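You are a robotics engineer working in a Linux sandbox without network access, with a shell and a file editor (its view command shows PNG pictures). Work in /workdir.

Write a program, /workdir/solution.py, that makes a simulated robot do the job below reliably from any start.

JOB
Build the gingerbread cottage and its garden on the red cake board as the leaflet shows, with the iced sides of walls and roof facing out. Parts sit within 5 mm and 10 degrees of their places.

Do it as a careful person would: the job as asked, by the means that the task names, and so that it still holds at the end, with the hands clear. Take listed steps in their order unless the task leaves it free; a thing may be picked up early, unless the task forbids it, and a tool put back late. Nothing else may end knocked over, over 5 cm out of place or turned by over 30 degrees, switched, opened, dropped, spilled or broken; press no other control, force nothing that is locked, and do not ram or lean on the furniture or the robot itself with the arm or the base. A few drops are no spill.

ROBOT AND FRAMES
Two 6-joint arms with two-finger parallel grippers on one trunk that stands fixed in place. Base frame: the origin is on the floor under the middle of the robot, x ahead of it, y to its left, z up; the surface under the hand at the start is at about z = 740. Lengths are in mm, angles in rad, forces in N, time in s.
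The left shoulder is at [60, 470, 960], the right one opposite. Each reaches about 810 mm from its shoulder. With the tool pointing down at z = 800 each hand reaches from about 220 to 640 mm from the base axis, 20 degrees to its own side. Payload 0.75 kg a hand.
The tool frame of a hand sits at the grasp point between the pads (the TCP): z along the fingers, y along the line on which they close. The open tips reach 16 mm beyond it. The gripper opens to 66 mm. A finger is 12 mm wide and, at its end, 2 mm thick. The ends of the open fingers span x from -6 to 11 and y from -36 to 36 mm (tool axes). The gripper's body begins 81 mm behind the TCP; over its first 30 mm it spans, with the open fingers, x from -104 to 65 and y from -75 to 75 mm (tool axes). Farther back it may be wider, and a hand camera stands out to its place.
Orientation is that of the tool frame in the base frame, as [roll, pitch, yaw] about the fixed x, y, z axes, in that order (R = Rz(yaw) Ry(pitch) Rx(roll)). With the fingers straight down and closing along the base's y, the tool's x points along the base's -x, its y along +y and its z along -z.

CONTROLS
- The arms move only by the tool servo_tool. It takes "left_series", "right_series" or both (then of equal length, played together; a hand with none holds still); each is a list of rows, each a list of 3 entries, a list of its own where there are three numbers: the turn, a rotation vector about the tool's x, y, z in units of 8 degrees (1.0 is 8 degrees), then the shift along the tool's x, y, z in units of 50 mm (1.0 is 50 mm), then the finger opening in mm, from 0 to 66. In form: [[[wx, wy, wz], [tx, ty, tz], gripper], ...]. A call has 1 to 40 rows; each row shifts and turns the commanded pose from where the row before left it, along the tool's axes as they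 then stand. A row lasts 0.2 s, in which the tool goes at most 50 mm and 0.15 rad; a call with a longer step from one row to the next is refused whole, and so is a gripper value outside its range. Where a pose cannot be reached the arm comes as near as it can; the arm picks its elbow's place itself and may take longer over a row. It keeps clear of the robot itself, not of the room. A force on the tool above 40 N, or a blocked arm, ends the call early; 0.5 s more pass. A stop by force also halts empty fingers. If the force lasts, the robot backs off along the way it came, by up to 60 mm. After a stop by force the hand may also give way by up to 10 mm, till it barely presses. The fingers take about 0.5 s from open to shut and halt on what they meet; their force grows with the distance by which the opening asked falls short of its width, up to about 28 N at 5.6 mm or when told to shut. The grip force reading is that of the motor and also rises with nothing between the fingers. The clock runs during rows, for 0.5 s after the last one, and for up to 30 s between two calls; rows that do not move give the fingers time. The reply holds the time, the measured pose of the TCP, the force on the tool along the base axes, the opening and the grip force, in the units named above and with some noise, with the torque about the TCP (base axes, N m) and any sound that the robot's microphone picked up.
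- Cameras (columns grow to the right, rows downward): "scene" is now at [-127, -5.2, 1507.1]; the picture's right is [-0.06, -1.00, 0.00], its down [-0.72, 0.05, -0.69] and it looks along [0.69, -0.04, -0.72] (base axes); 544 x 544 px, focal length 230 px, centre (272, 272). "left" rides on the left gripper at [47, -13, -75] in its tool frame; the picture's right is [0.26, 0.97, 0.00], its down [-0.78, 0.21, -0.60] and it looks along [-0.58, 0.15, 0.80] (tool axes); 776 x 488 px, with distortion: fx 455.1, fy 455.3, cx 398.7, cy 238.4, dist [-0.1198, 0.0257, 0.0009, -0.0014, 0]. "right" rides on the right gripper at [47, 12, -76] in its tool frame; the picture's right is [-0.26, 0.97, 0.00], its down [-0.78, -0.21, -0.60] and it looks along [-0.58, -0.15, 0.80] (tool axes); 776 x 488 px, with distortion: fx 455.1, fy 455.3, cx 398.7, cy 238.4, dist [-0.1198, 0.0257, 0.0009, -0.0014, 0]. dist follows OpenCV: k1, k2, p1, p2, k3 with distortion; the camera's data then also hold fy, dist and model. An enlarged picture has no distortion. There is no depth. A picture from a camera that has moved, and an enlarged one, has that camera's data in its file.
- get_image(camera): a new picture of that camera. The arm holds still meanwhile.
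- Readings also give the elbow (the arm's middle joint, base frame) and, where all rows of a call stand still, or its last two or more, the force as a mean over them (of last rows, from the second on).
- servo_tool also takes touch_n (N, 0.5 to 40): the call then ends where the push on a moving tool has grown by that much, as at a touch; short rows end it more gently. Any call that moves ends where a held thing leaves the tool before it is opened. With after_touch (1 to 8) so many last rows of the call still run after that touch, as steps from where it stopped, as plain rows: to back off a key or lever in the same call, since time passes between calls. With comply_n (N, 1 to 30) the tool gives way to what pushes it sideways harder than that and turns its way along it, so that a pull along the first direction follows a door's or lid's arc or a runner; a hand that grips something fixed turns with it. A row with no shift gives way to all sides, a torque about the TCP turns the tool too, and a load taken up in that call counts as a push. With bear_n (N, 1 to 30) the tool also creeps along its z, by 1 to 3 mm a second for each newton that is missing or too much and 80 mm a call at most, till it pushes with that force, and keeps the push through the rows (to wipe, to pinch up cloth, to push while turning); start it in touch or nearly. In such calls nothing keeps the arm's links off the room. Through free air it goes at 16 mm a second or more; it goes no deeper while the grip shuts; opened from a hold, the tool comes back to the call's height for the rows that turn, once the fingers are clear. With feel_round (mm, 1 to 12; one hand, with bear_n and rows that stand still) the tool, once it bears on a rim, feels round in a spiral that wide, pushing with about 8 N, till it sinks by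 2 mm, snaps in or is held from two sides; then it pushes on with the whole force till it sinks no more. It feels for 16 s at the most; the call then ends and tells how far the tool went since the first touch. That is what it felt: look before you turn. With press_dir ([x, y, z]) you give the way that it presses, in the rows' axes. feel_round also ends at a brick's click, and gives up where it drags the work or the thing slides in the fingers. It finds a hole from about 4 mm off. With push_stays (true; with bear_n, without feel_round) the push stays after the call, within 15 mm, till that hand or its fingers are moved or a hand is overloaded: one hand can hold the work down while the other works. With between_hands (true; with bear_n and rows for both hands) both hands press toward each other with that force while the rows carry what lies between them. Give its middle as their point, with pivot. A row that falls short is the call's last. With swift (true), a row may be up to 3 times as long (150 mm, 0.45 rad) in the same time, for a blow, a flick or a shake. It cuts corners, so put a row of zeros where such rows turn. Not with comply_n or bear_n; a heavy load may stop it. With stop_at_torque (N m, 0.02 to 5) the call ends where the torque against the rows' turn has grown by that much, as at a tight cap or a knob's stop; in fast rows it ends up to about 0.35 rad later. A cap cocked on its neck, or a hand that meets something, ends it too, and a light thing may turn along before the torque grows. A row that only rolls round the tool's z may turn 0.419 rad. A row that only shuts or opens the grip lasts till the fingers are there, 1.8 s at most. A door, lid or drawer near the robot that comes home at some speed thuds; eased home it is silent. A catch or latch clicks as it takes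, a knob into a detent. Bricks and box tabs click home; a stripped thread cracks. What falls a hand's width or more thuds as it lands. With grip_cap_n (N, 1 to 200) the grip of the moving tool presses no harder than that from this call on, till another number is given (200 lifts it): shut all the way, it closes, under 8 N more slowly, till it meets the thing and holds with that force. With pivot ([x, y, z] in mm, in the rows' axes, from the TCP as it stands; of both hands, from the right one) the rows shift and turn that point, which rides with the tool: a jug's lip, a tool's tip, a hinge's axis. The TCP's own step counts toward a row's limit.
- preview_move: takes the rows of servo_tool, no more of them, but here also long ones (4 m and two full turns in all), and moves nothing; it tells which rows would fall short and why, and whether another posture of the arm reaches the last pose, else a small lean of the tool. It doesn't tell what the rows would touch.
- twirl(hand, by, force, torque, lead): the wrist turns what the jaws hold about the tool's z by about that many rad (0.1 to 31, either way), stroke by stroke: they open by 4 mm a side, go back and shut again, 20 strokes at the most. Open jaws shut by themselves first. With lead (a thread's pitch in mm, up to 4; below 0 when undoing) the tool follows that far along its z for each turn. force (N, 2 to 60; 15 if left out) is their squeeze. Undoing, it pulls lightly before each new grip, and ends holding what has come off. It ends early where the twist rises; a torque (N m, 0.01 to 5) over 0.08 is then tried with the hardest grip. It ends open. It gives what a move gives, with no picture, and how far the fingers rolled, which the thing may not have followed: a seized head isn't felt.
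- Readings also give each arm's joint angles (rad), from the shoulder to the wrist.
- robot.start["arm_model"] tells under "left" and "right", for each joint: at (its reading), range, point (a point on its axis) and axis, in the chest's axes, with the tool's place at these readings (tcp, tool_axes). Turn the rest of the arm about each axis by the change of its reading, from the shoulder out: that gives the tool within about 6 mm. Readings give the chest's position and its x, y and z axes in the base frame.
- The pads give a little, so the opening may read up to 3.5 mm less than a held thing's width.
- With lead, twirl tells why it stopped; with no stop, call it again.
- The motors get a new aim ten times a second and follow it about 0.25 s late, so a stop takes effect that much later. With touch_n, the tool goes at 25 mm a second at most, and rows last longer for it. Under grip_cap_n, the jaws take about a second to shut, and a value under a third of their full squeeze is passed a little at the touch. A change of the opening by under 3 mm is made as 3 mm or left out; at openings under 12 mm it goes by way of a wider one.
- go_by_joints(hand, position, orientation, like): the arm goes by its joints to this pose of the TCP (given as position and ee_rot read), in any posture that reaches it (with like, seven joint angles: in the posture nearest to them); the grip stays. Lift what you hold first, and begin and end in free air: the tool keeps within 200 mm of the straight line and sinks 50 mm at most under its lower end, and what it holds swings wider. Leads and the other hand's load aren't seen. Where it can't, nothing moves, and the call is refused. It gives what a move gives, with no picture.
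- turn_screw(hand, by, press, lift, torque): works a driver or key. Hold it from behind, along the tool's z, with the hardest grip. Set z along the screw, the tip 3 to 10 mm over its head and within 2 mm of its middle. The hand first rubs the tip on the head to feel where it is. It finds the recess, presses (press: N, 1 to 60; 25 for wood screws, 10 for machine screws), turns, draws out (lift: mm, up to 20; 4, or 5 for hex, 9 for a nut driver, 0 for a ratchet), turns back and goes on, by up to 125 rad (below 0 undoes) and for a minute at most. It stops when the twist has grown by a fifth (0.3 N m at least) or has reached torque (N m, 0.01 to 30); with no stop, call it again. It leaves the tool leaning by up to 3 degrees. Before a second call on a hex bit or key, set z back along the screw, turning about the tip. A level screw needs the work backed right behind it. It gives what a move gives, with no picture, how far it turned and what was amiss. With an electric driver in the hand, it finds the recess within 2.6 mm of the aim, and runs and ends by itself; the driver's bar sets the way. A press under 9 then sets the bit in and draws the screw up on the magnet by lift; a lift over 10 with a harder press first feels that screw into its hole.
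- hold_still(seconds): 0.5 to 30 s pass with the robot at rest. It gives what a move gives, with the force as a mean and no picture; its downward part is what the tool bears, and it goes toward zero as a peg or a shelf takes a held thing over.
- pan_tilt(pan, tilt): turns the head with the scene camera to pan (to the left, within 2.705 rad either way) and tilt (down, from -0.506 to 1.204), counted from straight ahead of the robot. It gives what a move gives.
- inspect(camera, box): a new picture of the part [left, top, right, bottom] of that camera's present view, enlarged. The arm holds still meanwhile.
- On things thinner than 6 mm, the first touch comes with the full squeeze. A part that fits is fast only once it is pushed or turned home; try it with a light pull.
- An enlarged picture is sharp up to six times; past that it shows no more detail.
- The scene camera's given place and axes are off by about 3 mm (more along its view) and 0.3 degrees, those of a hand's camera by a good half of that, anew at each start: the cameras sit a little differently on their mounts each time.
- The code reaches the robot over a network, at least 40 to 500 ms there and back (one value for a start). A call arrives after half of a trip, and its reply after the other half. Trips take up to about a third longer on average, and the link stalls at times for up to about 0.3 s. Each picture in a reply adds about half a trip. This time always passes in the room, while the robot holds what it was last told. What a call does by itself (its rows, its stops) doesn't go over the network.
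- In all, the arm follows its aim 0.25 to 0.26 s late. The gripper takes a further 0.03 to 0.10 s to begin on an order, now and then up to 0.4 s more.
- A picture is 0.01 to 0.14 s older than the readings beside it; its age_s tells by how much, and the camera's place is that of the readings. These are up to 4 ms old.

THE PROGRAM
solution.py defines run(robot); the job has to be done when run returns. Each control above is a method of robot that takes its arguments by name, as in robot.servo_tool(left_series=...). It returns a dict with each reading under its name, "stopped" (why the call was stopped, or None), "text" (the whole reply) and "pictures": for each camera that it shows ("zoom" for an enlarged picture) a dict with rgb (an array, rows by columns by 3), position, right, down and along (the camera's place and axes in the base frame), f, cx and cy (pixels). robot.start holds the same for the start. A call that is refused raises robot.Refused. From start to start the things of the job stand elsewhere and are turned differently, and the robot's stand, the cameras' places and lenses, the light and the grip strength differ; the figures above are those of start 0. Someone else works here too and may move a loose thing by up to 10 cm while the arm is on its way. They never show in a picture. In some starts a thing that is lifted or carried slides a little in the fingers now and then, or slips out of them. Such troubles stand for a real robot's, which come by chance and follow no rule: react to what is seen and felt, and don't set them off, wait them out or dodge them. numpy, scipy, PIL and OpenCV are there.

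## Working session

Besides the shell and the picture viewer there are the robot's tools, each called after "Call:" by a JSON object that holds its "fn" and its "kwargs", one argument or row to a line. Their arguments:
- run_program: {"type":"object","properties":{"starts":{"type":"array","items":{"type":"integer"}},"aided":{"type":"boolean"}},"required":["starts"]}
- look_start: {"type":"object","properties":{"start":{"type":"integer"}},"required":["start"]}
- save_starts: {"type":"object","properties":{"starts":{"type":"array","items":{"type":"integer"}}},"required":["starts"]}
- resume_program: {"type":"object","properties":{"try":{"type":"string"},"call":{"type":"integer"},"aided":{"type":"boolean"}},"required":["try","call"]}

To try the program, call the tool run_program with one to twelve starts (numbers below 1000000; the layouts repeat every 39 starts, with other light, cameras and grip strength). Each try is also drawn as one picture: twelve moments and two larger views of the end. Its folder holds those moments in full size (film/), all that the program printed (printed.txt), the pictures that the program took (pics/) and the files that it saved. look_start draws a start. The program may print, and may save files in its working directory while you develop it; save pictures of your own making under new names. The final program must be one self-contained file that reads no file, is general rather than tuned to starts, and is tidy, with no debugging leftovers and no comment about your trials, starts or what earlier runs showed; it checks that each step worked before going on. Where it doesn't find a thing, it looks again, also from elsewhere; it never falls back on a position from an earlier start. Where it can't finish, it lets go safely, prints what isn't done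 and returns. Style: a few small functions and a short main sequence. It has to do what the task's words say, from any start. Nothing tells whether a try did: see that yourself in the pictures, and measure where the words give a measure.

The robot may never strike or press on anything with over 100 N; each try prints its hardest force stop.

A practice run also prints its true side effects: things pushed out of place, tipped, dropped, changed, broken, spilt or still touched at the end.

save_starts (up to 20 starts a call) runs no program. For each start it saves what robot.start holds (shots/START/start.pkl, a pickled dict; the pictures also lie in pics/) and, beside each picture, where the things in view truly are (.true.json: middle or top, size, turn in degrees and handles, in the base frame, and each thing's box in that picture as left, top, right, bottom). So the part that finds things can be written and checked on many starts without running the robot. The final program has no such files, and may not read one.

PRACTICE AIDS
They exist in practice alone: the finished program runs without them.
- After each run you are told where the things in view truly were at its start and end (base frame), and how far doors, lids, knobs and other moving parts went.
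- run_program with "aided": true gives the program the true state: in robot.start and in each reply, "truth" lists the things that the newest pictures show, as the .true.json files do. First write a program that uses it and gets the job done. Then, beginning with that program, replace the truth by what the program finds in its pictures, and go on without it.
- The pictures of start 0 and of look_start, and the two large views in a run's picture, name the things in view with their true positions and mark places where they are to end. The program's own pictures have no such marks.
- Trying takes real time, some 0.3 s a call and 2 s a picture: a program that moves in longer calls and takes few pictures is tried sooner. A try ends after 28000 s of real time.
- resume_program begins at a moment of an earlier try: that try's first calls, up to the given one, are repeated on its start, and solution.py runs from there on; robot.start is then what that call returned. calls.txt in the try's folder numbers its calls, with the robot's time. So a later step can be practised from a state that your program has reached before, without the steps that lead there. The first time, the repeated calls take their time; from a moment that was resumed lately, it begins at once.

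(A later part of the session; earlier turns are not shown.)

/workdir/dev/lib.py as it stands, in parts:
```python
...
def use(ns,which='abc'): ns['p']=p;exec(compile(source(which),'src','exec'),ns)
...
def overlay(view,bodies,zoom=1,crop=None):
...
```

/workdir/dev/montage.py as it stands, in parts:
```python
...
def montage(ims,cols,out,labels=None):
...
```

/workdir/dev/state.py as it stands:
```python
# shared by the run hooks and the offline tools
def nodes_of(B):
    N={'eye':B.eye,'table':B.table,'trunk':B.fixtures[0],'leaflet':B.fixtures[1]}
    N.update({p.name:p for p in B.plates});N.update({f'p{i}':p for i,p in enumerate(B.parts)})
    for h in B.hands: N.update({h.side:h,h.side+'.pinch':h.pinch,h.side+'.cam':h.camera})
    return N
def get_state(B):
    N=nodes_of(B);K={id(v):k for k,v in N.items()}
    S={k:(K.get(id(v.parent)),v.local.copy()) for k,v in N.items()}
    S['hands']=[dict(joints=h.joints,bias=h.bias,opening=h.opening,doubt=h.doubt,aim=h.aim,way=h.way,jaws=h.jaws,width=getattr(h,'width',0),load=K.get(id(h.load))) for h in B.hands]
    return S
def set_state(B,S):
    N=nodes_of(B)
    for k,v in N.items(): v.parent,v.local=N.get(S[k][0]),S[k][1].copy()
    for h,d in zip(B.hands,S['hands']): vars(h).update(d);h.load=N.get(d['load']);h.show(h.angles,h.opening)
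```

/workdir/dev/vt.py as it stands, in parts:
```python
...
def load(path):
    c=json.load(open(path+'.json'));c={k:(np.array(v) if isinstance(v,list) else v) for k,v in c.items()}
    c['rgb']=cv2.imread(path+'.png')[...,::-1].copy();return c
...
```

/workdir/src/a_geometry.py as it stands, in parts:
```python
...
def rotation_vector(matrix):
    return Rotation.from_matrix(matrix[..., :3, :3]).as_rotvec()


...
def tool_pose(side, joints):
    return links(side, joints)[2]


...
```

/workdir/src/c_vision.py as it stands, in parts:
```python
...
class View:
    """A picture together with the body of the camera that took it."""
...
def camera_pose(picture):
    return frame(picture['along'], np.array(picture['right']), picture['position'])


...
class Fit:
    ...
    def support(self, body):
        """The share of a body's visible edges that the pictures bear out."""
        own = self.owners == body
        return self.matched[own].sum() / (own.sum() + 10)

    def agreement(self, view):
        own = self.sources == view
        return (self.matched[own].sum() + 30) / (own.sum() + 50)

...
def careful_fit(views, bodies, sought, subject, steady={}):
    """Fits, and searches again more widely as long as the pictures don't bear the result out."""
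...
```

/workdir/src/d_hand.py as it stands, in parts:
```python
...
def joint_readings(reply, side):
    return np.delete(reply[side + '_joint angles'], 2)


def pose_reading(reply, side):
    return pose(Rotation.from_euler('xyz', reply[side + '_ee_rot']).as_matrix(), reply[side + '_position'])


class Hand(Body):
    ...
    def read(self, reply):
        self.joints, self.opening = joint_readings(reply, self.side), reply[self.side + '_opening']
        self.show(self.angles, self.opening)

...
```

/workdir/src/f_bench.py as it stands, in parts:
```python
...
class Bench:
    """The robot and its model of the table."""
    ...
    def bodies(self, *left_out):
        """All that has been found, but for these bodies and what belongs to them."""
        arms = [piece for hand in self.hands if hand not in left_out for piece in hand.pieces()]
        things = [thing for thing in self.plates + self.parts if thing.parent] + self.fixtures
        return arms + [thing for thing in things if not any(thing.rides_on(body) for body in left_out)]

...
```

```bash
cd /workdir && cut -c1-260 runs/010_start28/dev.log
```

```text
[1 5s]    travel left to [ 300.  470. 1010.] z [ -0.  -0. -10.] left [-1.1 -1.  -2.  -0.9  0.1 -0.1] q [-0. -4. 21.  0. 14. -0.] bias [0. 0. 0. 0. 0. 0.] cpu 0.1
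[2 8s]    travel right to [ 300. -470. 1010.] z [ -0.  -0. -10.] left [-0.7  0.6  0.2  0.8 -0.2 -0.1] q [-0. -4. 21.  0. 14. -0.] bias [0. 0. 0. 0. 0. 0.] cpu 0.0
[4 8s]    fit board sup 0.94 agr 0.66 w1 cpu 0.1 moved [ 2.7  0.3 -0.1 -0.1  0.2  0.3]  
[5 8s]    fit rack sup 0.66 agr 0.81 w1 cpu 0.1 moved [ 0.4 -4.  -0.2 -0.   0.3  0.4]  
[6 8s]    fit tray sup 0.72 agr 0.87 w1 cpu 0.1 moved [ 5.  -1.4 -0.1 -0.   0.1  0.3]  
[7 12s]    travel left to [283. 188. 960.] z [ -0.  -0. -10.] left [ 1.3 -1.1  0.6  0.4 -0.4 -0. ] q [ 9.  1. 18. -0. 12.  9.] bias [0. 0. 0. 0. 0. 0.] cpu 0.3
[9 12s]    fit finger sup 0.58 agr 0.81 0.88 w2 cpu 0.4 moved [-0.9 -1.3  2.5  3.8 -2.9  1.4] left [ 1.5  0.6 -0.2  3.8 -2.9  1.4] left.cam [ 0.1  0.4  3.3  1.  -0.3  0.4] 
[9 12s]    fit finger sup 0.58 agr 0.81 0.87 w1 cpu 0.2 moved [-0.4 -0.2  0.4  0.2  0.   0.1] left [-0.3 -0.1  0.3  0.2  0.   0.1] left.cam [-0.1  0.3  0.5  0.2 -0.1  0.1] 
[10 16s]    travel left to [ 300.  470. 1010.] z [ -0.  -0. -10.] left [-2.5 -1.7 -0.8 -1.   0.   0.1] q [-0. -4. 22.  1. 14. -1.] bias [ 2.4  1.1 -1.2 -4.9  1.9  5.4] cpu 0.1
[11 20s]    travel right to [ 283. -188.  960.] z [ -0.  -0. -10.] left [ 1.   0.6 -2.1 -1.  -0.4  0.2] q [ 9.  1. 18. -0. 12.  9.] bias [0. 0. 0. 0. 0. 0.] cpu 0.2
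[13 20s]    fit finger sup 0.65 agr 0.87 0.86 w2 cpu 0.3 moved [-6.2  6.1  2.7  0.1 -0.4  1.3] right [-5.   6.1  2.6  0.1 -0.4  1.3] right.cam [ 0.2 -3.3  2.9 -1.2 -0.3 -0.3] 
[13 20s]    fit finger sup 0.64 agr 0.87 0.86 w1 cpu 0.2 moved [ 0.  -0.  -0.2 -0.2  0.1 -0.1] right [-0.  -0.1 -0.1 -0.2  0.1 -0.1] right.cam [ 0.1 -0.2 -0.  -0.2 -0.1 -0.1] 
[14 24s]    travel right to [ 300. -470. 1010.] z [ -0.  -0. -10.] left [-2.   2.1  1.   1.  -0.5  0. ] q [-0. -4. 21.  0. 14. -0.] bias [ 1.4  0.  -0.6 -0.3  0.4  0.3] cpu 0.2
[15 24s]    fit side wall sup 0.95 agr 0.81 w1 cpu 0.1 moved [ 0.3  0.2 -0.4 -0.1 -0.4 -0.1]  est-true [-2.6  0.8  0.1] tilt 0
[15 24s] plan side wall left cost 0.5 pad [-8.4  0.  52.2] w 6   cpu 1.4
[15 24s] pick_up side wall
[17 32s]    travel left to [287.5 269.7 868.4] z [  0.   3. -10.] left [ 4.2 -5.1  0.5  0.1 -1.3 -0.5] q [ 8.  1. 21. -1. 11. -7.] bias [ 2.4  1.1 -1.2 -4.9  1.9  5.4] cpu 0.1
[19 32s]    fit side wall sup 0.72 agr 0.71 0.70 w1 cpu 0.2 moved [ 0.5  0.3 -0.8  0.  -0.1 -0.1] left [-1.   2.1  1.3 -0.9 -0.8 -0.1] est-true [-2.1  1.1 -0.7] tilt 0
[22 38s]    steer left [ -2.7  10.9 -31.6   0.9   2.    0.4] left [ 1.8 -0.9  0.5 -0.  -0.3  0.1] calls 3
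[24 38s]    fit side wall sup 0.68 agr 0.64 0.65 w1 cpu 0.2 moved [-0.  -0.  -0.1  0.  -0.   0.1] left [-0.1 -0.1  0.4  0.1  0.1  0. ] est-true [-2.1  1.1 -0.8] tilt 0
[27 43s]    steer left [ -1.7   7.4 -25.2  -0.    0.2   0. ] left [ 0.6 -0.4 -0.7 -0.1 -0.   0.1] calls 3
[29 43s]    fit side wall sup 0.66 agr 0.56 0.62 w1 cpu 0.2 moved [ 0.9  0.5 -0.8  0.7 -1.8  0.2] left [ 0.5  0.9  0.1 -0.1 -0.1 -0.1] est-true [-1.2  1.5 -1.6] tilt 0
[32 48s]    steer left [-1.1 -0.4 -0.2  0.9 -1.7  0.1] left [-1.1 -1.4  0.6 -0.2  0.  -0.2] calls 3
[34 48s]    fit side wall sup 0.73 agr 0.58 0.61 w1 cpu 0.2 moved [-1.2 -0.7  0.8 -0.8  2.2 -0.2] left [-0.6  0.5  0.2  0.1  0.2  0.2] est-true [-2.4  0.9 -0.8] tilt 0
[37 52s]    steer left [ 1.6  0.6 -0.1 -0.7  2.  -0.1] left [ 1.2 -1.9  0.7 -0.4 -0.3  0.2] calls 3
[38 55s]    shut left 4.3
[39 58s]    steer left [ 0.  0. 45.  0.  0. -0.] left [-0.9  0.1 -0.5  0.2  0.3 -0.5] calls 1
[41 58s]    fit side wall sup 0.61 agr 0.60 0.59 w1 cpu 0.2 moved [ 1.1  0.8  0.6  0.6  0.1 -0.1] left [ 0.9 -1.5 -0.3 -0.2 -0.3 -0.1] left.pinch [ 2.3  0.2 -0.4  0.4  0.7  0.1] est-true [-2.4  0.4  0.3] tilt 1
[41 58s] plan side wall left cost 0.0 pad [-6.3 -0.2 51.2] w 6   cpu 0.0
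[41 58s] ease_in side wall left site
[42 64s]    travel left to [480.   61.6 852.9] z [  2.  -0. -10.] left [ 2.2  1.7 -4.1  0.5  0.2  0.5] q [  8.   8.  10.  -1.  12. -23.] bias [ 2.2 -0.2  0.1 -5.   0.5  5.5] cpu 0.9
[43 68s]    travel right to [ 337.1 -139.2  934.8] z [-1.  7. -7.] left [-0.4  4.3 -3.9 -0.4  0.3  0.9] q [ 6.  2. 21. 11.  8. -7.] bias [ 1.4  0.  -0.6 -0.3  0.4  0.3] cpu 0.2
[46 68s]    fit side wall sup 0.51 agr 0.82 0.72 0.31 w1 cpu 1.2 moved [ 3.5  1.8 -4.9  1.5 -0.5  0. ] right [  8.  -11.6   4.4  -1.3  -1.9  -2.7] left [ 4.1  1.8 -3.5  0.8 -0.4 -0.6] left.pinch [-1.2  0.6  1.1  0.9  0.1 -0.4] est-true [-3.3 -1.5  1.7] tilt 1
[49 75s]    steer left [-4.6 -1.8 -6.  -2.   0.3 -0.4] left [ 1.2 -1.4  1.2 -0.5 -0.4 -0.1] calls 3
[52 75s]    fit side wall sup 0.55 agr 0.86 0.70 0.28 w1 cpu 1.2 moved [ 0.5  0.4 -0.1 -0.  -0.2  0.1] right [-0.7  0.4 -1.2 -0.   0.2  0.1] left [0.3 0.4 0.2 0.  0.1 0.2] left.pinch [ 0.1  0.   0.3 -0.1  0.2  0.1] est-true [-3.1 -1.6  1.8] tilt 2
[52 75s]       misfit short 1.8 aside 2.8
[55 82s]    steer left [-1.7  1.  -8.1  0.5  0.6 -0. ] left [ 1.6  0.   0.5  0.1 -0.3 -0.2] calls 3
[58 82s]    fit side wall sup 0.48 agr 0.84 0.69 0.25 w1 cpu 1.1 moved [-0.5 -0.  -0.2  0.5 -0.3 -0.6] right [ 0.7 -0.2  0.6  0.1 -0.1 -0.1] left [-0.6 -0.5  0.1  0.   0.1 -0. ] left.pinch [-0.1 -0.3  0.2  0.3  0.4  0.7] est-true [-2.8 -1.3  1.9] tilt 2
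[58 82s]       misfit short 1.0 aside 2.6
[61 88s]    steer left [-1.3 -0.  -3.2 -0.6  0.6  0.8] left [-1.6 -1.  -0.5  0.1  0.2 -0.3] calls 3
[64 88s]    fit side wall sup 0.49 agr 0.87 0.69 0.26 w1 cpu 1.1 moved [ 1.6  1.4 -6.5  0.6 -2.7  0.2] right [-0.3  0.5 -0.8 -0.1 -0.   0.1] left [ 0.6  0.8  0.3 -0.   0.1  0.3] left.pinch [-1.3 -0.6  6.3  0.6  2.7  0.4] est-true [-2.5 -0.3  0.7] tilt 3
[64 88s]       misfit short -4.1 aside 1.3
[67 95s]    steer left [ 2.1  0.3  6.4 -0.7  2.5  0.1] left [-0.3 -0.8 -2.  -0.   0.  -0.2] calls 3
[70 95s]    fit side wall sup 0.42 agr 0.84 0.66 0.26 w1 cpu 1.2 moved [ 0.7 -0.7 -0.3 -0.9 -0.6 -1. ] right [ 0.1  0.1  0.   0.1 -0.1 -0. ] left [ 0.4 -0.4 -0.2 -0.1 -0.1 -0.3] left.pinch [ 0.   0.1 -0.  -0.9  0.5  0.5] est-true [-1.7  0.1  0.9] tilt 3
[70 95s]       misfit short -1.6 aside 3.3
[73 102s]    steer left [-0.2  0.8  1.8  0.9  0.6  1.1] left [ 1.3 -0.5  0.5  0.3 -0.5 -0.3] calls 3
[76 102s]    fit side wall sup 0.39 agr 0.87 0.68 0.23 w1 cpu 1.1 moved [-0.7 -0.3  0.  -0.   0.3  0.3] right [ 0.3 -0.6  0.2 -0.  -0.  -0.1] left [-0.3 -0.3 -0.4  0.   0.1 -0.1] left.pinch [-0.1 -0.  -0.4  0.  -0.3 -0.3] est-true [-2.4 -0.2  1.2] tilt 2
[76 102s]       misfit short 0.7 aside 1.1
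[77 105s]    steer left [ -0.9   0.8 -10.5  -0.3   0.1   0. ] left [-0.2 -0.4 -0.1 -0.4  0.3  0.2] calls 1
[80 105s]    fit side wall sup 0.43 agr 0.83 0.66 0.24 w1 cpu 1.1 moved [-0.4  0.2  0.3  0.9  0.2  0. ] right [-0.3  0.  -0.6 -0.   0.1 -0. ] left [-0.5 -0.4  0.7 -0.   0.1  0.3] left.pinch [ 0.1 -0.3  0.5  0.9 -0.2  0.4] est-true [-2.2 -0.1  1. ] tilt 2
[80 105s]       misfit short 0.9 aside 1.1
[81 108s]    steer left [ 0.3  0.7 -3.5 -0.5 -0.6 -0.2] left [-1.3 -0.1  0.9  0.2 -0.1 -0.1] calls 1
[84 108s]    fit side wall sup 0.41 agr 0.86 0.65 0.24 w1 cpu 1.1 moved [ 0.8  0.2  0.8 -0.4  0.   0.5] right [ 0.1  0.3 -0.2 -0.  -0.1  0. ] left [ 0.9  0.3  0.9 -0.1 -0.1  0.2] left.pinch [-0.1 -0.1  0.1 -0.2 -0.1 -0.4] est-true [-1.9  0.6  1.1] tilt 2
[84 108s]       misfit short 1.8 aside 1.0
[85 111s]    steer left [ 0.8 -0.1 -1.7  0.2  0.1 -0.4] left [-0.  -0.   1.7  0.2 -0.  -0.2] calls 1
[88 111s]    fit side wall sup 0.42 agr 0.85 0.68 0.22 w1 cpu 1.3 moved [-0.7  0.1  0.5 -0.3  0.7  0.1] right [ 0.1  0.  -0.1  0.   0.   0. ] left [-0.4  0.1 -0.1 -0.1  0.1  0.3] left.pinch [ 0.1 -0.1 -0.5 -0.3 -0.6  0.1] est-true [-2.8 -0.2  1.6] tilt 2
[88 111s]       misfit short 3.0 aside 1.1
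[88 111s] let_go left
[90 117s]    steer left [-10.6   2.2  53.9  -0.    0.   -0. ] left [-1.7  2.6 -6.3  0.6  0.9  0.3] calls 1
[93 117s]    fit side wall sup 0.51 agr 0.72 0.71 0.44 w2 cpu 1.2 moved [ 0.8 -0.3 -1.3  1.1 -0.6  0.2] right [ 0.3 -0.   1.   0.1 -0.   0. ] left [ 0.8  1.  -2.  -1.1  0.4 -0.9] est-true [-2.   1.5  0.3] tilt 0
[93 117s] ===== 0 side wall True 94s [ 0.1 -0.1  0.6  1.   0.1  0.1]
[94 117s]    fit side wall sup 0.94 agr 0.77 w1 cpu 0.1 moved [ 0.5  0.2 -0.3 -0.2 -0.4 -0.1]  est-true [-2.4  1.  -0.1] tilt 0
[94 117s] plan side wall left cost 0.9 pad [-8.4  0.  52.2] w 6   cpu 1.5
[95 124s]    travel right to [ 300. -470. 1010.] z [ -0.  -0. -10.] left [-4.5 -2.2 -0.2  0.1 -0.1 -0.4] q [-0. -4. 21.  0. 14. -0.] bias [ 0.4 -1.8  0.6 -2.  -2.   1.7] cpu 0.2
[95 124s] pick_up side wall
[97 136s]    travel left to [341.6 325.4 860.7] z [ 0. -5. -9.] left [-5.2 -1.2 -1.2 -0.3  0.3  0.6] q [ 1.  1. 23.  8.  8. 11.] bias [ 1.3  0.1  0.2 -4.1 -0.4  3.8] cpu 0.4
[99 136s]    fit side wall sup 0.72 agr 0.70 0.52 w1 cpu 0.2 moved [-0.   0.   0.   0.1  0.   0.1] left [-0.2 -1.3  5.2 -0.4  1.2 -0.4] est-true [-2.4  1.  -0.1] tilt 0
[100 138s]    steer left [  5.5 -12.7 -29.8   0.8  -1.6  -0.1] left [ 0.6 -0.5  0.1 -0.   0.1 -0.1] calls 1
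[102 138s]    fit side wall sup 0.75 agr 0.65 0.59 w1 cpu 0.2 moved [ 1.   0.4 -0.8 -0.2 -1.9  0.2] left [-0.   1.5  0.1  0.2 -0.1 -0.1] est-true [-1.5  1.4 -0.9] tilt 0
[105 144s]    steer left [ -0.6 -13.1 -22.7  -0.4  -2.    0.4] left [0.7 0.8 1.5 0.1 0.  0.7] calls 3
[107 144s]    fit side wall sup 0.67 agr 0.63 0.52 w1 cpu 0.2 moved [ 0.1  0.  -0.2  0.1 -0.1  0.1] left [-0.6  1.8 -0.4  0.7  0.2  0.3] est-true [-1.4  1.5 -1.2] tilt 0
[109 147s]    steer left [-0.2 -2.6 -1.3 -0.7 -0.3 -0.8] left [ 0.2  0.5  1.  -0.1  0.1 -0. ] calls 2
[111 147s]    fit side wall sup 0.69 agr 0.64 0.54 w1 cpu 0.2 moved [ 0.1  0.2 -0.  -0.1 -0.1  0. ] left [-0.   0.4 -0.2  0.3  0.   0.1] est-true [-1.3  1.7 -1.2] tilt 0
[112 150s]    shut left 4.7
[113 152s]    steer left [ 0.  0. 45. -0.  0. -0.] left [ 0.9  0.5 -1.1 -0.  -0.2  0.1] calls 1
[115 152s]    fit side wall sup 0.74 agr 0.74 0.51 w1 cpu 0.2 moved [-0.2 -5.6  2.  -0.5 -0.1 -0.3] left [-0.1 -3.1  0.9 -0.8 -0.1 -0. ] left.pinch [ 2.3  0.1  0.3 -0.1 -0.3  0.3] est-true [-3.   0.7  1.4] tilt 3
[115 152s] plan side wall left cost 0.3 pad [-10.6   0.1  51.3] w 6   cpu 0.0
[115 152s] ease_in side wall left site
[117 166s]    travel left to [460.7 -28.7 851.3] z [ 5.  0. -9.] left [ 3.4 -2.8  2.6 -0.  -1.1 -0.1] q [ 10.  10.   7.  -4.  12. -21.] bias [ 1.4 -0.3 -0.8 -5.8  1.5  6.3] cpu 0.8
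[118 173s]    travel right to [ 500.4 -211.6  971.1] z [ 3. 10. -1.] left [-0.5  6.9 -6.   0.   1.2  0.8] q [ 2.  5. 19. 18. 12. 10.] bias [ 0.4 -1.8  0.6 -2.  -2.   1.7] cpu 0.2
[121 173s]    fit side wall sup 0.68 agr 0.59 0.65 0.31 w1 cpu 1.0 moved [  0.4  -3.  -14.4   1.9  -2.4  -2.7] right [ 6.1 -9.1 -2.5  1.6 -1.8 -0.7] left [ -4.3  -3.  -12.3   1.    1.   -2.6] left.pinch [ 2.4 -0.2  3.9  0.7  3.4  0.5] est-true [-1.7  0.1  1.1]
[124 180s]    steer left [-2.7  4.8  1.  -2.1  3.3  2.7] left [ 0.1 -0.6 -0.9 -0.1 -0.3 -0.3] calls 3
[127 180s]    fit side wall sup 0.62 agr 0.65 0.61 0.24 w1 cpu 1.2 moved [-0.7 -0.9 -0.6  0.7 -0.  -0.4] right [ 0.3  0.1 -0.9  0.   0.3 -0. ] left [-2.  -1.1 -0.8  0.4 -0.6 -0.1] left.pinch [ 1.1  0.1  0.5  0.1 -0.6  0.3] est-true [-1.5 -0.8  0.5] tilt 1
[127 180s]       misfit short -1.0 aside 2.0
[130 187s]    steer left [ 0.3  1.6 -5.5 -0.6  0.3  0.6] left [ 0.  -0.3  4.2 -0.1 -0.1  0.5] calls 3
[133 187s]    fit side wall sup 0.66 agr 0.65 0.63 0.26 w1 cpu 1.1 moved [ 1.4 -0.4  2.3 -0.1  0.2  0.6] right [ 0.2  0.4 -0.2 -0.   0.1  0.1] left [ 1.3  0.   2.  -0.1 -0.3  0. ] left.pinch [ 0.2  0.5 -0.2  0.3 -0.4 -0.5] est-true [-0.9 -0.9  1.4] tilt 2
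[133 187s]       misfit short 6.7 aside 2.3
[136 194s]    steer left [-1.2  1.1 -9.6  0.2 -0.1 -1. ] left [ 0.5 -0.1  3.9  0.1 -0.4  0.1] calls 3
[139 194s]    fit side wall sup 0.72 agr 0.62 0.61 0.29 w1 cpu 1.2 moved [ 0.1  1.1 -0.9  0.2  0.3  0.3] right [ 0.6 -0.6  0.8 -0.1 -0.2  0. ] left [ 0.   1.  -1.2  0.2  0.   0.1] left.pinch [ 0.3  0.  -0.2  0.1 -0.2 -0.2] est-true [-0.3 -1.1  2. ] tilt 1
[139 194s]       misfit short 3.4 aside 1.9
[142 199s]    steer left [-0.6 -0.7 -3.6 -0.3  0.2 -0.5] left [ 1.2 -1.4  3.8 -0.2 -0.4 -0. ] calls 3
[145 199s]    fit side wall sup 0.66 agr 0.66 0.60 0.27 w1 cpu 1.2 moved [-0.4 -0.1 -0.4 -0.2  0.2  0.1] right [-0.1  0.1 -0.1 -0.   0.  -0. ] left [-0.3 -0.  -0.4 -0.   0.   0. ] left.pinch [ 0.1  0.  -0.  -0.1 -0.1 -0.2] est-true [-0.9 -0.8  1.9] tilt 2
[145 199s]       misfit short 3.9 aside 2.4
[148 206s]    steer left [-1.1  1.3 -4.   0.4  0.3 -0.1] left [ 0.2  0.3 -2.6  0.1 -0.  -0.1] calls 3
[151 206s]    fit side wall sup 0.70 agr 0.61 0.54 0.33 w3 cpu 1.1 moved [-0.4  0.9 -2.   0.1  0.4  0.2] right [ 0.3  0.6 -1.8  0.2  0.3  0.1] left [ 0.9  1.   1.  -1.1  1.1 -0.3] left.pinch [-2.1 -0.2  2.   1.2  0.7  0.2] est-true [-0.4  0.9 -0.7] tilt 1
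[151 206s]       misfit short -4.2 aside 1.6
[154 212s]    steer left [ 0.1 -1.1  4.4 -0.2 -0.3 -0.2] left [-1.2  0.7 -5.8  0.1 -0.2 -0.3] calls 3
[157 212s]    fit side wall sup 0.70 agr 0.62 0.56 0.35 w1 cpu 1.1 moved [ 0.4  0.8 -0.  -0.1  0.   0.1] right [ 0.4 -0.8  0.   0.  -0.  -0.1] left [ 0.3  0.8  0.3 -0.2  0.2  0.3] left.pinch [-0.  -0.   0.3 -0.   0.2  0.2] est-true [-0.8  0.1 -0.9] tilt 1
[157 212s]       misfit short -5.6 aside 1.9
[160 218s]    steer left [ 0.5 -1.7  5.8 -0.   0.1  0.2] left [ 1.2  0.9  1.7  0.2 -0.3  0.2] calls 3
[163 218s]    fit side wall sup 0.72 agr 0.61 0.59 0.33 w1 cpu 1.2 moved [-0.8 -0.3 -0.2  0.   0.1  0.1] right [ 0.   0.2 -0.1 -0.  -0.   0. ] left [-0.8 -0.2 -0.1 -0.   0.1 -0.1] left.pinch [-0.   0.1  0.1  0.1 -0.  -0.1] est-true [-0.8  0.3 -0.6] tilt 1
[163 218s]       misfit short 1.8 aside 1.2
[164 222s]    steer left [ -0.3  -0.4 -11.5  -0.3   0.2  -0.2] left [ 0.3 -1.1  2.9 -0.3 -0.3 -0.1] calls 1
[167 222s]    fit side wall sup 0.69 agr 0.61 0.56 0.35 w1 cpu 1.2 moved [1.  1.3 0.  0.8 0.1 0.3] right [ 0.3 -0.  -0.1  0.   0.1  0. ] left [ 0.9  0.9 -0.   0.1 -0.1  0. ] left.pinch [ 0.1 -0.1  0.   0.8 -0.2  0.1] est-true [-0.7  0.6 -0.2] tilt 1
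[167 222s]       misfit short 3.3 aside 1.5
[168 226s]    steer left [-1.2  0.4 -6.2 -0.6  0.2 -0.2] left [-1.3 -0.1  1.7  0.1  0.1 -0.1] calls 1
[171 226s]    fit side wall sup 0.74 agr 0.63 0.58 0.34 w1 cpu 1.3 moved [ 0.6 -0.2  1.3  1.  -2.7  0.8] right [ 0.2  0.   0.2 -0.  -0.  -0. ] left [-0.1 -0.8  0.8 -0.3 -0.   0.1] left.pinch [-0.1 -0.2 -0.2  1.4  2.7  0.1] est-true [-0.8  0.4 -0.5] tilt 3
[171 226s]       misfit short 6.0 aside 1.6
[172 230s]    steer left [ 2.   1.  37.4 -1.1  2.6 -0.6] left [  0.2   1.9 -10.2   0.5   0.7   0.5] calls 1
[172 230s] SETBACK ease_in the side wall has caught on its way in
[172 230s] SETBACK the side wall has caught on its way in
[174 230s]    fit side wall sup 0.49 agr 0.69 0.28 w1 cpu 0.7 moved [-2.1 -3.  -1.5 -2.6  5.3 -1.9] left [-0.7 -1.1 -0.6  0.1 -0.2 -0.4] left.pinch [ 0.2  0.6  0.5 -3.  -5.5 -0.1] est-true [-2.6 -0.1 -2.1] tilt 3
[174 230s] plan side wall left cost 0.2 pad [-15.7   0.9  56. ] w 6   cpu 0.0
[175 237s]    travel right to [ 300. -470. 1010.] z [ -0.  -0. -10.] left [-4.4 -3.3  0.7  0.3 -0.5 -0.2] q [-0. -4. 21.  0. 14. -0.] bias [-1.   0.3 -0.3 -0.6  0.3 -0.6] cpu 0.2
[175 237s] ease_in side wall left site
[176 238s]    travel left to [455.5 -27.6 856. ] z [ 5. -0. -9.] left [-0.1  1.4 -3.3  0.6  0.  -0.4] q [ 10.  10.   8.  -4.  11. -20.] bias [ 1.3 -0.4  1.3 -4.2 -1.   3.8] cpu 0.1
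[177 243s]    travel right to [ 446.1 -207.4  974.5] z [-2.  3. -9.] left [-1.4  3.4 -5.4 -0.8  0.5  0.3] q [ 5.  4. 13.  4. 15. -9.] bias [-1.   0.3 -0.3 -0.6  0.3 -0.6] cpu 0.2
[180 243s]    fit side wall sup 0.76 agr 0.51 0.67 0.34 w1 cpu 1.2 moved [ 1.3  0.7  2.  -0.2 -5.5  0.4] right [-4.4  9.3  4.9  1.6 -1.9  0.7] left [-0.7  0.3 -0.8  0.3 -0.3  0.2] left.pinch [ 1.  -0.3 -1.5 -0.4  5.3 -0.3] est-true [-0.6  0.2 -0.2] tilt 6
[183 251s]    steer left [  1.7  -2.2 -11.7  -0.3   5.5   0. ] left [-0.4  3.5 -2.   0.9  0.4  0.1] calls 3
[186 251s]    fit side wall sup 0.73 agr 0.62 0.67 0.29 w1 cpu 1.2 moved [ 0.2 -0.7  1.7 -0.2 -0.1 -0.1] right [-0.1  0.   0.8  0.  -0.2  0. ] left [ 0.2 -0.4  1.4 -0.1 -0.3 -0. ] left.pinch [ 0.   0.2 -0.2 -0.2 -0.2  0. ] est-true [-1.3  0.   0.3] tilt 0
[186 251s]       misfit short -0.1 aside 3.8
[188 256s]    steer left [ 0.3 -2.9 -6.6 -0.7 -0.3  0.1] left [-0.8  0.1 -0.5 -0.   0.2  0.2] calls 2
[191 256s]    fit side wall sup 0.74 agr 0.68 0.65 0.29 w1 cpu 1.2 moved [-0.3  0.7 -1.2  0.2  0.3  0.3] right [-0.3  0.1 -0.5 -0.   0.1  0. ] left [-0.3  0.6 -0.9  0.1  0.1  0. ] left.pinch [-0.   0.   0.2  0.2 -0.2 -0.2] est-true [-1.1 -0.4  0. ] tilt 0
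[191 256s]       misfit short -1.2 aside 2.2
[194 263s]    steer left [ 1.1 -0.6 -1.4 -0.2 -0.5 -0.5] left [ 1.6  0.2  3.2 -0.3 -0.1  0.4] calls 3
[197 263s]    fit side wall sup 0.78 agr 0.65 0.66 0.33 w1 cpu 1.2 moved [0.6 0.4 0.2 0.6 0.1 0.3] right [ 0.1  0.1  0.4  0.1 -0.1 -0. ] left [ 0.3  0.   0.8 -0.1 -0.1  0. ] left.pinch [-0.  -0.1  0.6  0.8 -0.1  0.1] est-true [-0.6  0.4  0.3] tilt 1
[197 263s]       misfit short 3.6 aside 3.0
[200 268s]    steer left [-2.4 -0.2 -4.  -0.4  0.1 -0.7] left [ 1.2 -2.7  2.7 -0.7 -0.6 -0.4] calls 3
[203 268s]    fit side wall sup 0.65 agr 0.65 0.62 0.30 w1 cpu 1.2 moved [-0.4  0.2 -1.  -0.8  0.  -0. ] right [-0.4 -0.4 -0.3 -0.1  0.1 -0.1] left [-0.3  0.6 -1.2 -0.   0.2  0.2] left.pinch [ 0.   0.1 -0.2 -0.8  0.1 -0.1] est-true [-0.8 -0.3  0.3] tilt 2
[203 268s]       misfit short 2.7 aside 4.6
[206 275s]    steer left [-0.9  2.  -2.2  1.5  0.6  0.4] left [-0.1  1.2 -2.8  0.4  0.   0. ] calls 3
[209 275s]    fit side wall sup 0.73 agr 0.66 0.64 0.34 w4 cpu 1.2 moved [ 0.1  0.1  0.4  0.3 -0.1 -0.3] right [-0.1  0.1  0.4  0.1 -0.1  0. ] left [ 0.1  0.   0.7 -0.3 -0.1 -0.2] left.pinch [-0.2 -0.1  0.3  0.5  0.1  0.4] est-true [-1.   0.3 -0.6] tilt 1
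[209 275s]       misfit short -2.3 aside 2.3
[212 281s]    steer left [ 0.2 -1.3  2.5 -0.7  0.1  0.3] left [-0.  -1.9  1.  -0.4 -0.2 -0.2] calls 3
[215 281s]    fit side wall sup 0.67 agr 0.62 0.63 0.32 w1 cpu 1.2 moved [ 0.2  0.2 -0.2 -0.2 -0.2 -0.2] right [-0.4  0.1 -0.1 -0.   0.   0. ] left [ 0.1  0.2 -0.2  0.1 -0.   0. ] left.pinch [ 0.  -0.1  0.  -0.3  0.2  0.1] est-true [-1.6  0.6 -0.3] tilt 1
[215 281s]       misfit short 1.4 aside 2.9
[218 287s]    steer left [-0.5  1.4 -0.7  0.6  0.4  0.4] left [-1.6  0.7 -0.3  0.1  0.4  0.1] calls 3
[221 287s]    fit side wall sup 0.73 agr 0.63 0.62 0.33 w1 cpu 1.2 moved [-0.   0.   0.1  0.6 -0.   0.2] right [ 0.1  0.1 -0.7  0.1  0.   0. ] left [ 0.1 -0.3  0.3 -0.  -0.  -0.1] left.pinch [-0.3 -0.1  0.2  0.7 -0.   0. ] est-true [-1.2  1.4 -0.6] tilt 0
[221 287s]       misfit short 0.1 aside 2.8
[222 291s]    steer left [ 1.8 -0.2 -9.7 -0.8 -0.4 -0.2] left [ 0.6 -0.1 -3.4  0.3 -0.1  0.3] calls 1
[225 291s]    fit side wall sup 0.76 agr 0.69 0.61 0.35 w1 cpu 1.1 moved [ 0.1  0.9  0.3  0.8 -0.1  0.2] right [0.1 0.  0.  0.  0.  0. ] left [ 0.1  0.4  0.4  0.  -0.   0.1] left.pinch [-0.1 -0.2  0.1  0.7  0.1  0.3] est-true [-1.4  1.8 -0.3] tilt 1
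[225 291s]       misfit short -2.7 aside 2.4
[226 294s]    steer left [-0.5 -0.3 -0.1 -1.1  0.3 -0.5] left [ 0.   0.3  0.6 -0.1  0.1 -0.1] calls 1
[229 294s]    fit side wall sup 0.78 agr 0.70 0.62 0.34 w1 cpu 1.1 moved [ 0.7  0.3 -0.4  0.3  0.4  0.3] right [ 0.   0.2  0.2  0.  -0.  -0. ] left [ 0.9  0.3 -0.5 -0.  -0.  -0.1] left.pinch [-0.   0.1 -0.1  0.5 -0.4 -0.3] est-true [-1.3  1.2 -0.3] tilt 1
[229 294s]       misfit short 0.7 aside 1.2
[229 294s] let_go left
[231 300s]    steer left [-22.9   3.3  49.9  -0.    0.    0. ] left [-1.2  0.1  0.3  0.3 -0.1  0.6] calls 1
[234 300s]    fit side wall sup 0.76 agr 0.73 0.60 0.47 w1 cpu 1.1 moved [-0.3 -0.  -0.6  1.3 -0.6 -0.5] right [-0.3  0.   0.1 -0.  -0.1  0.1] left [-0.8 -1.  -0.6  0.   0.2 -0.3] est-true [-0.6  1.2 -0.9] tilt 0
[234 300s] ===== 1 side wall True 182s [ 0.4  0.4 -0.7  1.5 -0.1 -0.3]
[235 308s]    travel left to [ 300.  470. 1010.] z [ -0.  -0. -10.] left [-6.5 -1.9 -1.2 -1.  -1.2  0.1] q [-0. -4. 21.  1. 14. -1.] bias [ 1.4 -0.9  2.4 -4.6 -1.7  4.3] cpu 0.3
[236 312s]    travel right to [ 300. -470. 1010.] z [ -0.  -0. -10.] left [-2.5 -2.1  0.8  0.3 -1.2 -0.4] q [-0. -4. 21.  0. 14.  0.] bias [ 0.1 -1.7  1.9  0.2 -2.5 -1.4] cpu 0.2
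[236 312s] END cpu 51.758318372
```

View /workdir/runs/010_start28/film.png

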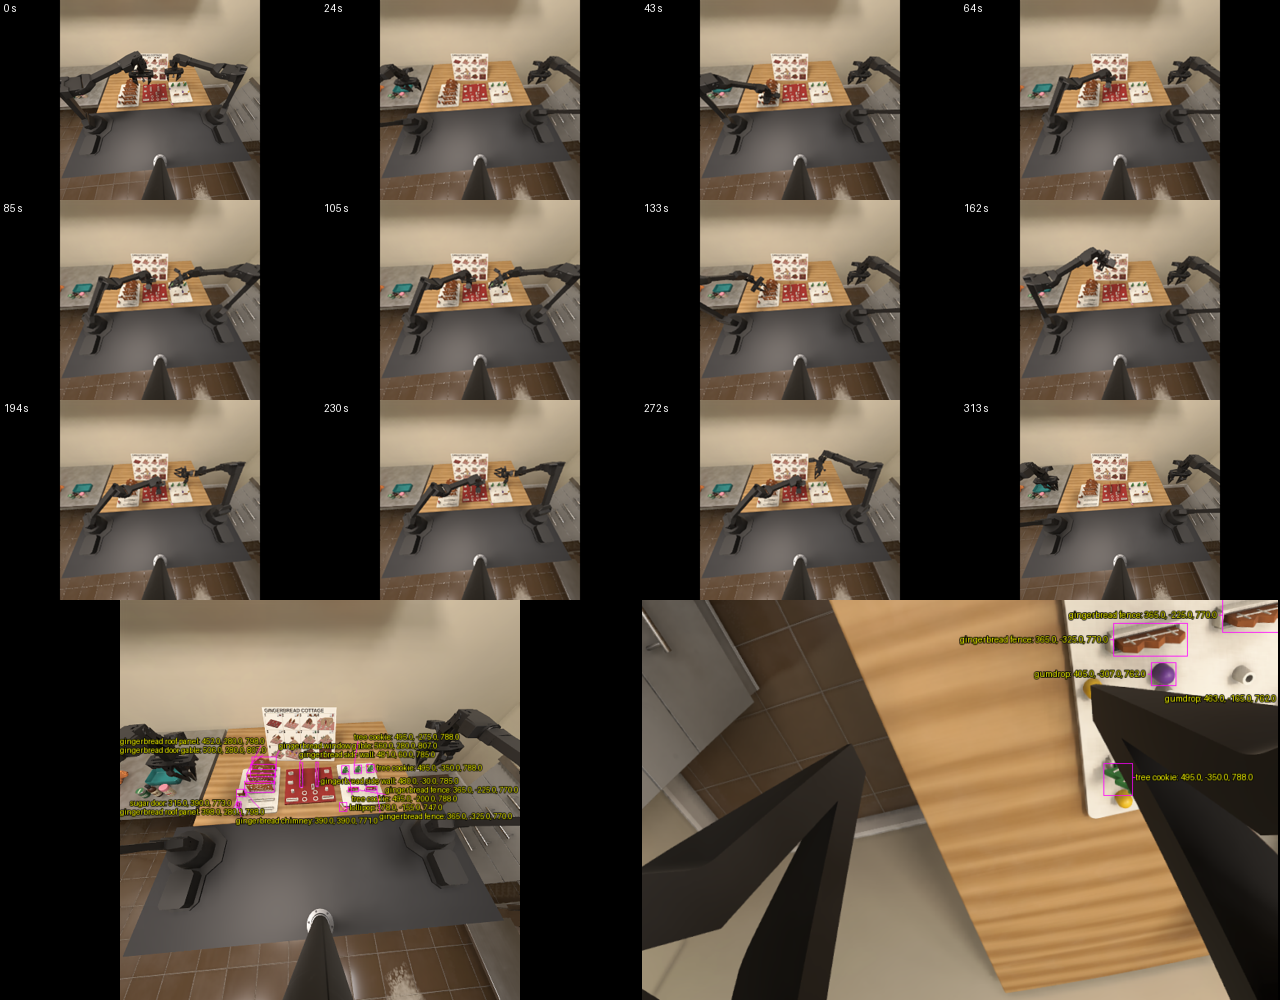

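```bash
cd /workdir && cat dev/vt.py dev/montage.py | head -60; cat > dev/rec.py <<'E'
# offline access to a run's records
import sys;sys.path.insert(0,'/workdir/dev')
from lib import *
use(globals(),'abcdefgh');exec(open('/workdir/dev/state.py').read())
np.set_printoptions(precision=1,suppress=True,linewidth=220)
def folder(run): return sorted(glob.glob(f'/workdir/runs/{run}*'))[0]
def records(run):
    out=[];f=open(folder(run)+'/dev.pkl','rb')
    while True:
        try: out.append(pickle.load(f))
        except Exception: return out
class Run:
    def __init__(s,run):
        s.dir=folder(run);s.start=pickle.load(open(s.dir+'/start.pkl','rb'));s.B=Bench(s);s.N=nodes_of(s.B);s.recs=records(run);s.fits=[r for r in s.recs if r['kind']=='fit']
    def fit(s,n): return [r for r in s.fits if r['n']>=n][0]
    def views(s,r): return [View(s.N[c],load(f'{s.dir}/pics/{n:03d}_zoom.png')) for c,n in r['views']]
    def refit(s,r):
        set_state(s.B,r['pre']);V=s.views(r);return V,careful_fit(V,s.B.bodies(),{s.N[k]:v for k,v in r['sought'].items()},s.N[r['subject']],{s.N[k]:v for k,v in r['steady'].items()})
def dev(a,b):
    d=inv(a)@b;return np.r_[b[:3,3]-a[:3,3],np.degrees(a[:3,:3]@rotation_vector(d))]
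if __name__=='__main__':
    # rec.py RUN pre|post|raw|refit cols scale n...
    R=Run(sys.argv[1]);ims=[];labs=[];sc=float(sys.argv[4])
    for a in sys.argv[5:]:
        n,_,sel=a.partition(':');r=R.fit(int(n))
        if sys.argv[2]=='refit': V,f=R.refit(r);print(n,f.support(R.N[r['subject']]),[round(f.agreement(v),2) for v in V])
        else: set_state(R.B,r['pre' if sys.argv[2]=='pre' else 'post']);V=R.views(r)
        for i,(v,(c,k)) in enumerate(zip(V,r['views'])):
            if sel and str(i) not in sel: continue
            im=v.rgb[...,::-1].copy() if sys.argv[2]=='raw' else overlay(v,R.B.bodies())
            ims.append(cv2.resize(im,None,fx=sc,fy=sc,interpolation=cv2.INTER_AREA));labs.append(f'{k} {c}')
    montage(ims,int(sys.argv[3]),'/workdir/tmp/a.png',labs)
E
python dev/rec.py 010 post 3 0.7 76 157
```

```text
import numpy as np,cv2,json,glob,pickle,sys
sys.path.insert(0,'/workdir/dev')
from montage import montage
np.set_printoptions(precision=2,suppress=True,linewidth=200)
def load(path):
    c=json.load(open(path+'.json'));c={k:(np.array(v) if isinstance(v,list) else v) for k,v in c.items()}
    c['rgb']=cv2.imread(path+'.png')[...,::-1].copy();return c
def proj(c,P):
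    d=np.asarray(P,float)-c['position'];z=d@c['along']
    return np.stack([c['cx']+c['f']*(d@c['right'])/z,c['cy']+c['f']*(d@c['down'])/z],-1)
def back(c,uv,z):
    uv=np.asarray(uv,float);d=c['along']+((uv[...,:1]-c['cx'])*c['right']+(uv[...,1:]-c['cy'])*c['down'])/c['f']
    return c['position']+d*((z-c['position'][2])/d[...,2:])
def rect(c,o,ex,ey,w,h,s):
    U,V=np.meshgrid((np.arange(int(w*s))+.5)/s-w/2,h/2-(np.arange(int(h*s))+.5)/s)
    uv=proj(c,np.array(o)+U[...,None]*np.array(ex)+V[...,None]*np.array(ey)).astype(np.float32)-.5
    return cv2.remap(c['rgb'],uv[...,0],uv[...,1],cv2.INTER_CUBIC)[...,::-1].copy()
def grid(im,w,h,s,step=10):
    im=im.copy()
    for u in np.arange(-(w//2//step)*step,w/2,step):
        x=int((u+w/2)*s);cv2.line(im,(x,0),(x,8),(0,255,255),1);cv2.putText(im,str(int(u)),(x-8,20),0,.3,(0,255,255),1)
        for v in np.arange(-(h//2//step)*step,h/2,step): cv2.circle(im,(x,int((h/2-v)*s)),1,(255,255,0),-1)
    for v in np.arange(-(h//2//step)*step,h/2,step):
        y=int((h/2-v)*s);cv2.putText(im,str(int(v)),(2,y+3),0,.3,(0,255,255),1)
    return im
def tagged(run):
    L=pickle.load(open(run+'/log.pkl','rb'));files=sorted(f[:-4] for f in glob.glob(run+'/pics/*.png') if '/000_' not in f);out=[];last=None;k=0
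    for e in L:
        if 'left_position' in e['r']: last=e
        if e['r']['pictures']: out.append(dict(path=files[k],tag=e['tag'],r=last['r'],cmd=e['cmd'],truth=e['r'].get('truth'),move=last['tag']));k+=1
    return out
import cv2,numpy as np,sys
def montage(ims,cols,out,labels=None):
    h=max(i.shape[0] for i in ims);w=max(i.shape[1] for i in ims)
    rows=(len(ims)+cols-1)//cols
    M=np.zeros((rows*h,cols*w,3),np.uint8)
    for k,i in enumerate(ims):
        r,c=divmod(k,cols);M[r*h:r*h+i.shape[0],c*w:c*w+i.shape[1]]=i
        if labels: cv2.putText(M,str(labels[k]),(c*w+4,r*h+18),0,0.6,(0,255,255),2)
    cv2.imwrite(out,M)Traceback (most recent call last):
  File "/workdir/dev/rec.py", line 27, in <module>
    else: set_state(R.B,r['pre' if sys.argv[2]=='pre' else 'post']);V=R.views(r)
                                                                      ~~~~~~~^^^
  File "/workdir/dev/rec.py", line 16, in views
    def views(s,r): return [View(s.N[c],load(f'{s.dir}/pics/{n:03d}_zoom.png')) for c,n in r['views']]
                                        ~~~~^^^^^^^^^^^^^^^^^^^^^^^^^^^^^^^^^^
  File "/workdir/dev/vt.py", line 6, in load
    c=json.load(open(path+'.json'));c={k:(np.array(v) if isinstance(v,list) else v) for k,v in c.items()}
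                ~~~~^^^^^^^^^^^^^^
FileNotFoundError: [Errno 2] No such file or directory: '/workdir/runs/010_start28/pics/074_zoom.png.json'
```

View /workdir/tmp/a.png

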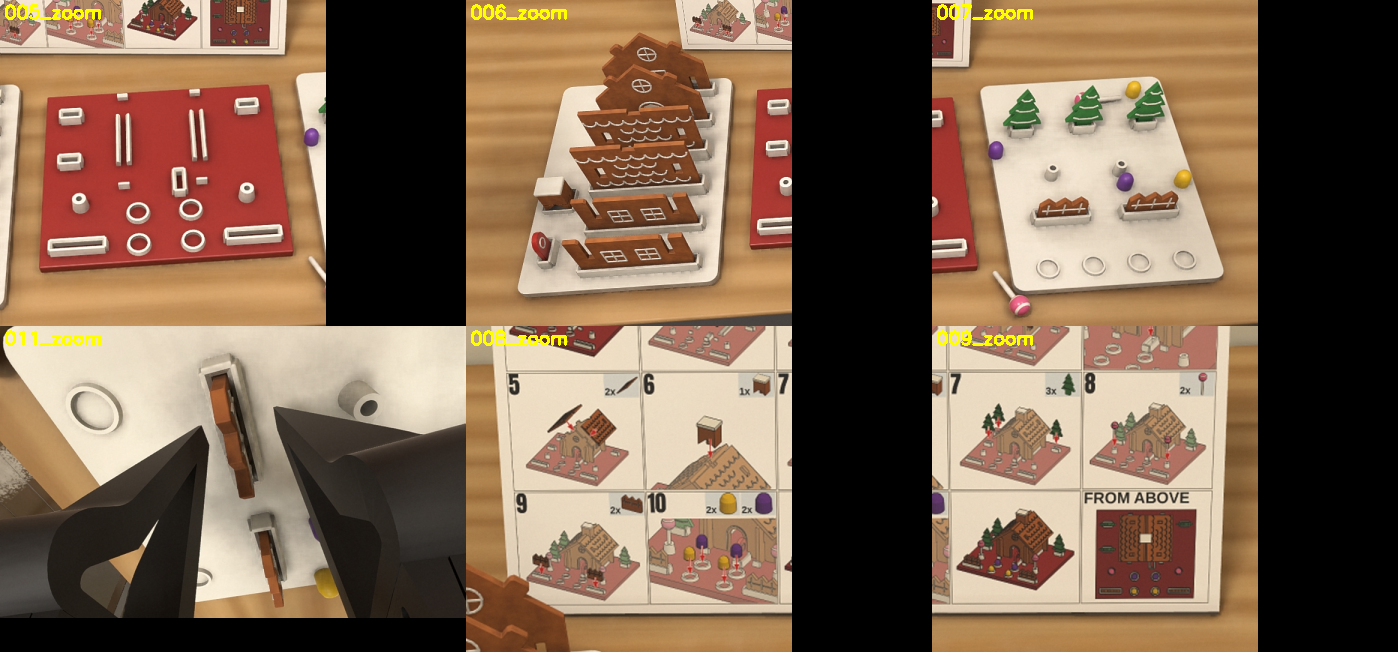

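```bash
cd /workdir && ls runs/010_start28/pics | sed -n 1,12p; ls runs/010_start28/pics | wc -l; sed -i "s/_zoom.png')) for/_zoom')) for/" dev/rec.py; python dev/rec.py 010 post 3 0.7 76 157
```

```text
000_left.json
000_left.png
000_right.json
000_right.png
000_scene.json
000_scene.png
004_zoom.json
004_zoom.png
005_zoom.json
005_zoom.png
006_zoom.json
006_zoom.png
256
```

View /workdir/tmp/a.png

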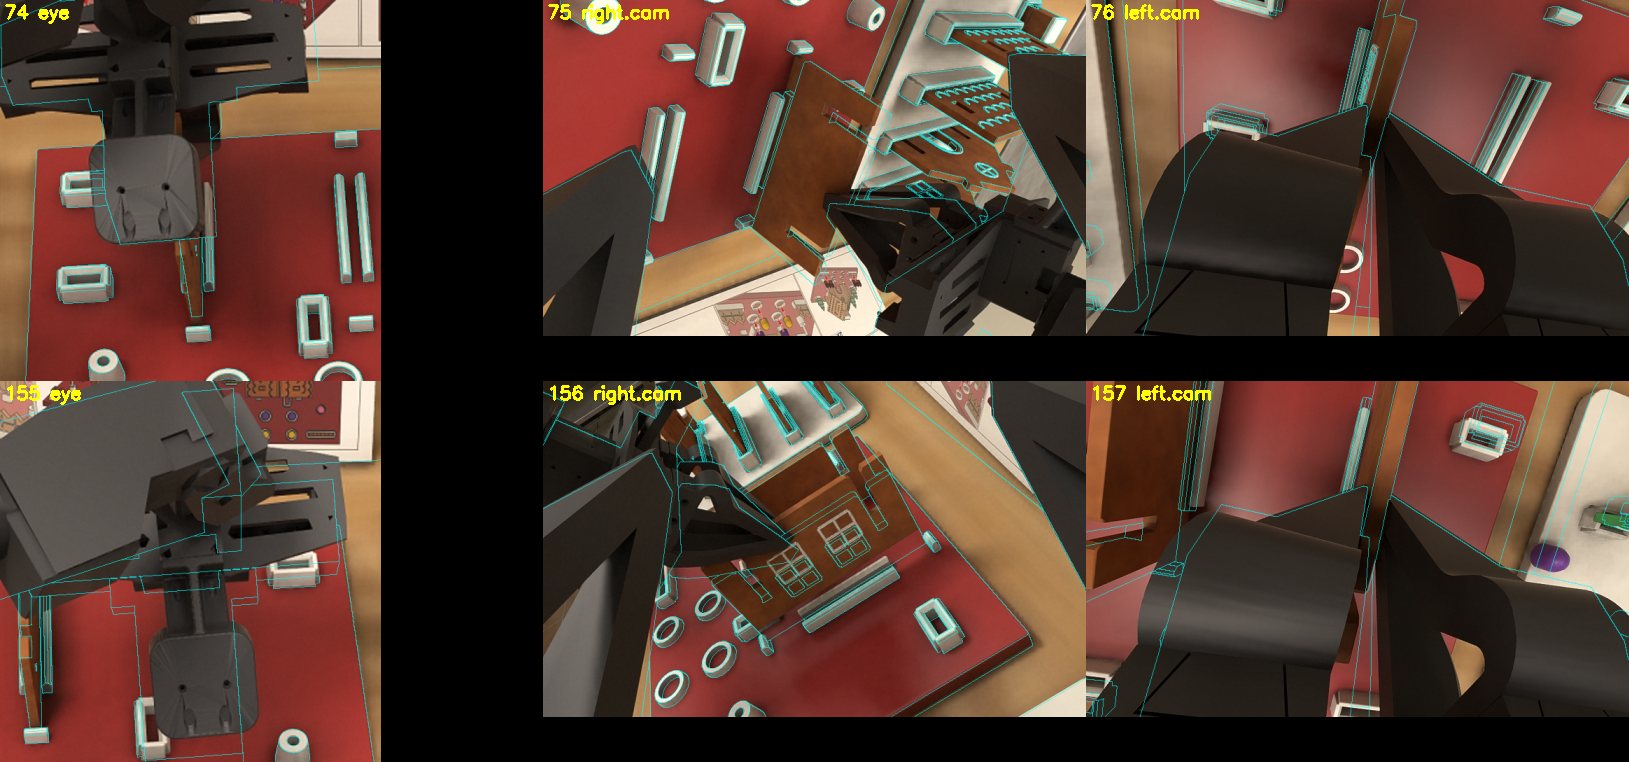

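```bash
cd /workdir && cat > tmp/t1.py <<'E'
import sys;sys.path.insert(0,'/workdir/dev')
from rec import *
R=Run('010')
mount={h.side:inv(pose_reading(R.start,h.side))@camera_pose(R.start['pictures'][h.side]) for h in R.B.hands}
calls=[r for r in R.recs if r['kind']=='call']
for r in R.fits[8:45]:
    last=[c for c in calls if c['n']<=r['n']][-1]
    for c,n in r['views']:
        if c=='left.cam':
            pic=load(f'{R.dir}/pics/{n:03d}_zoom');T=camera_pose(pic)@inv(mount['left'])
            print(n,dev(pose_reading(last['r'],'left'),T),dev(pose_reading(last['r'],'left'),tool_pose('left',joint_readings(last['r'],'left'))),pic.get('age_s'),pic['f'])
print(pic.keys())
E
python tmp/t1.py; sed -n 150,160p runs/010_start28/calls.txt | cut -c1-200
```

```text
150 206.2 s inspect
151 206.3 s inspect
152 209.1 s servo_tool
153 210.2 s servo_tool
154 212.4 s servo_tool
155 212.5 s inspect
156 212.6 s inspect
157 212.7 s inspect
158 215.2 s servo_tool
159 217.0 s servo_tool
160 218.5 s servo_toolTraceback (most recent call last):
  File "/workdir/tmp/t1.py", line 10, in <module>
    pic=load(f'{R.dir}/pics/{n:03d}_zoom');T=camera_pose(pic)@inv(mount['left'])
  File "/workdir/dev/vt.py", line 6, in load
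    c=json.load(open(path+'.json'));c={k:(np.array(v) if isinstance(v,list) else v) for k,v in c.items()}
                ~~~~^^^^^^^^^^^^^^
FileNotFoundError: [Errno 2] No such file or directory: '/workdir/runs/010_start28/pics/019_zoom.json'
```

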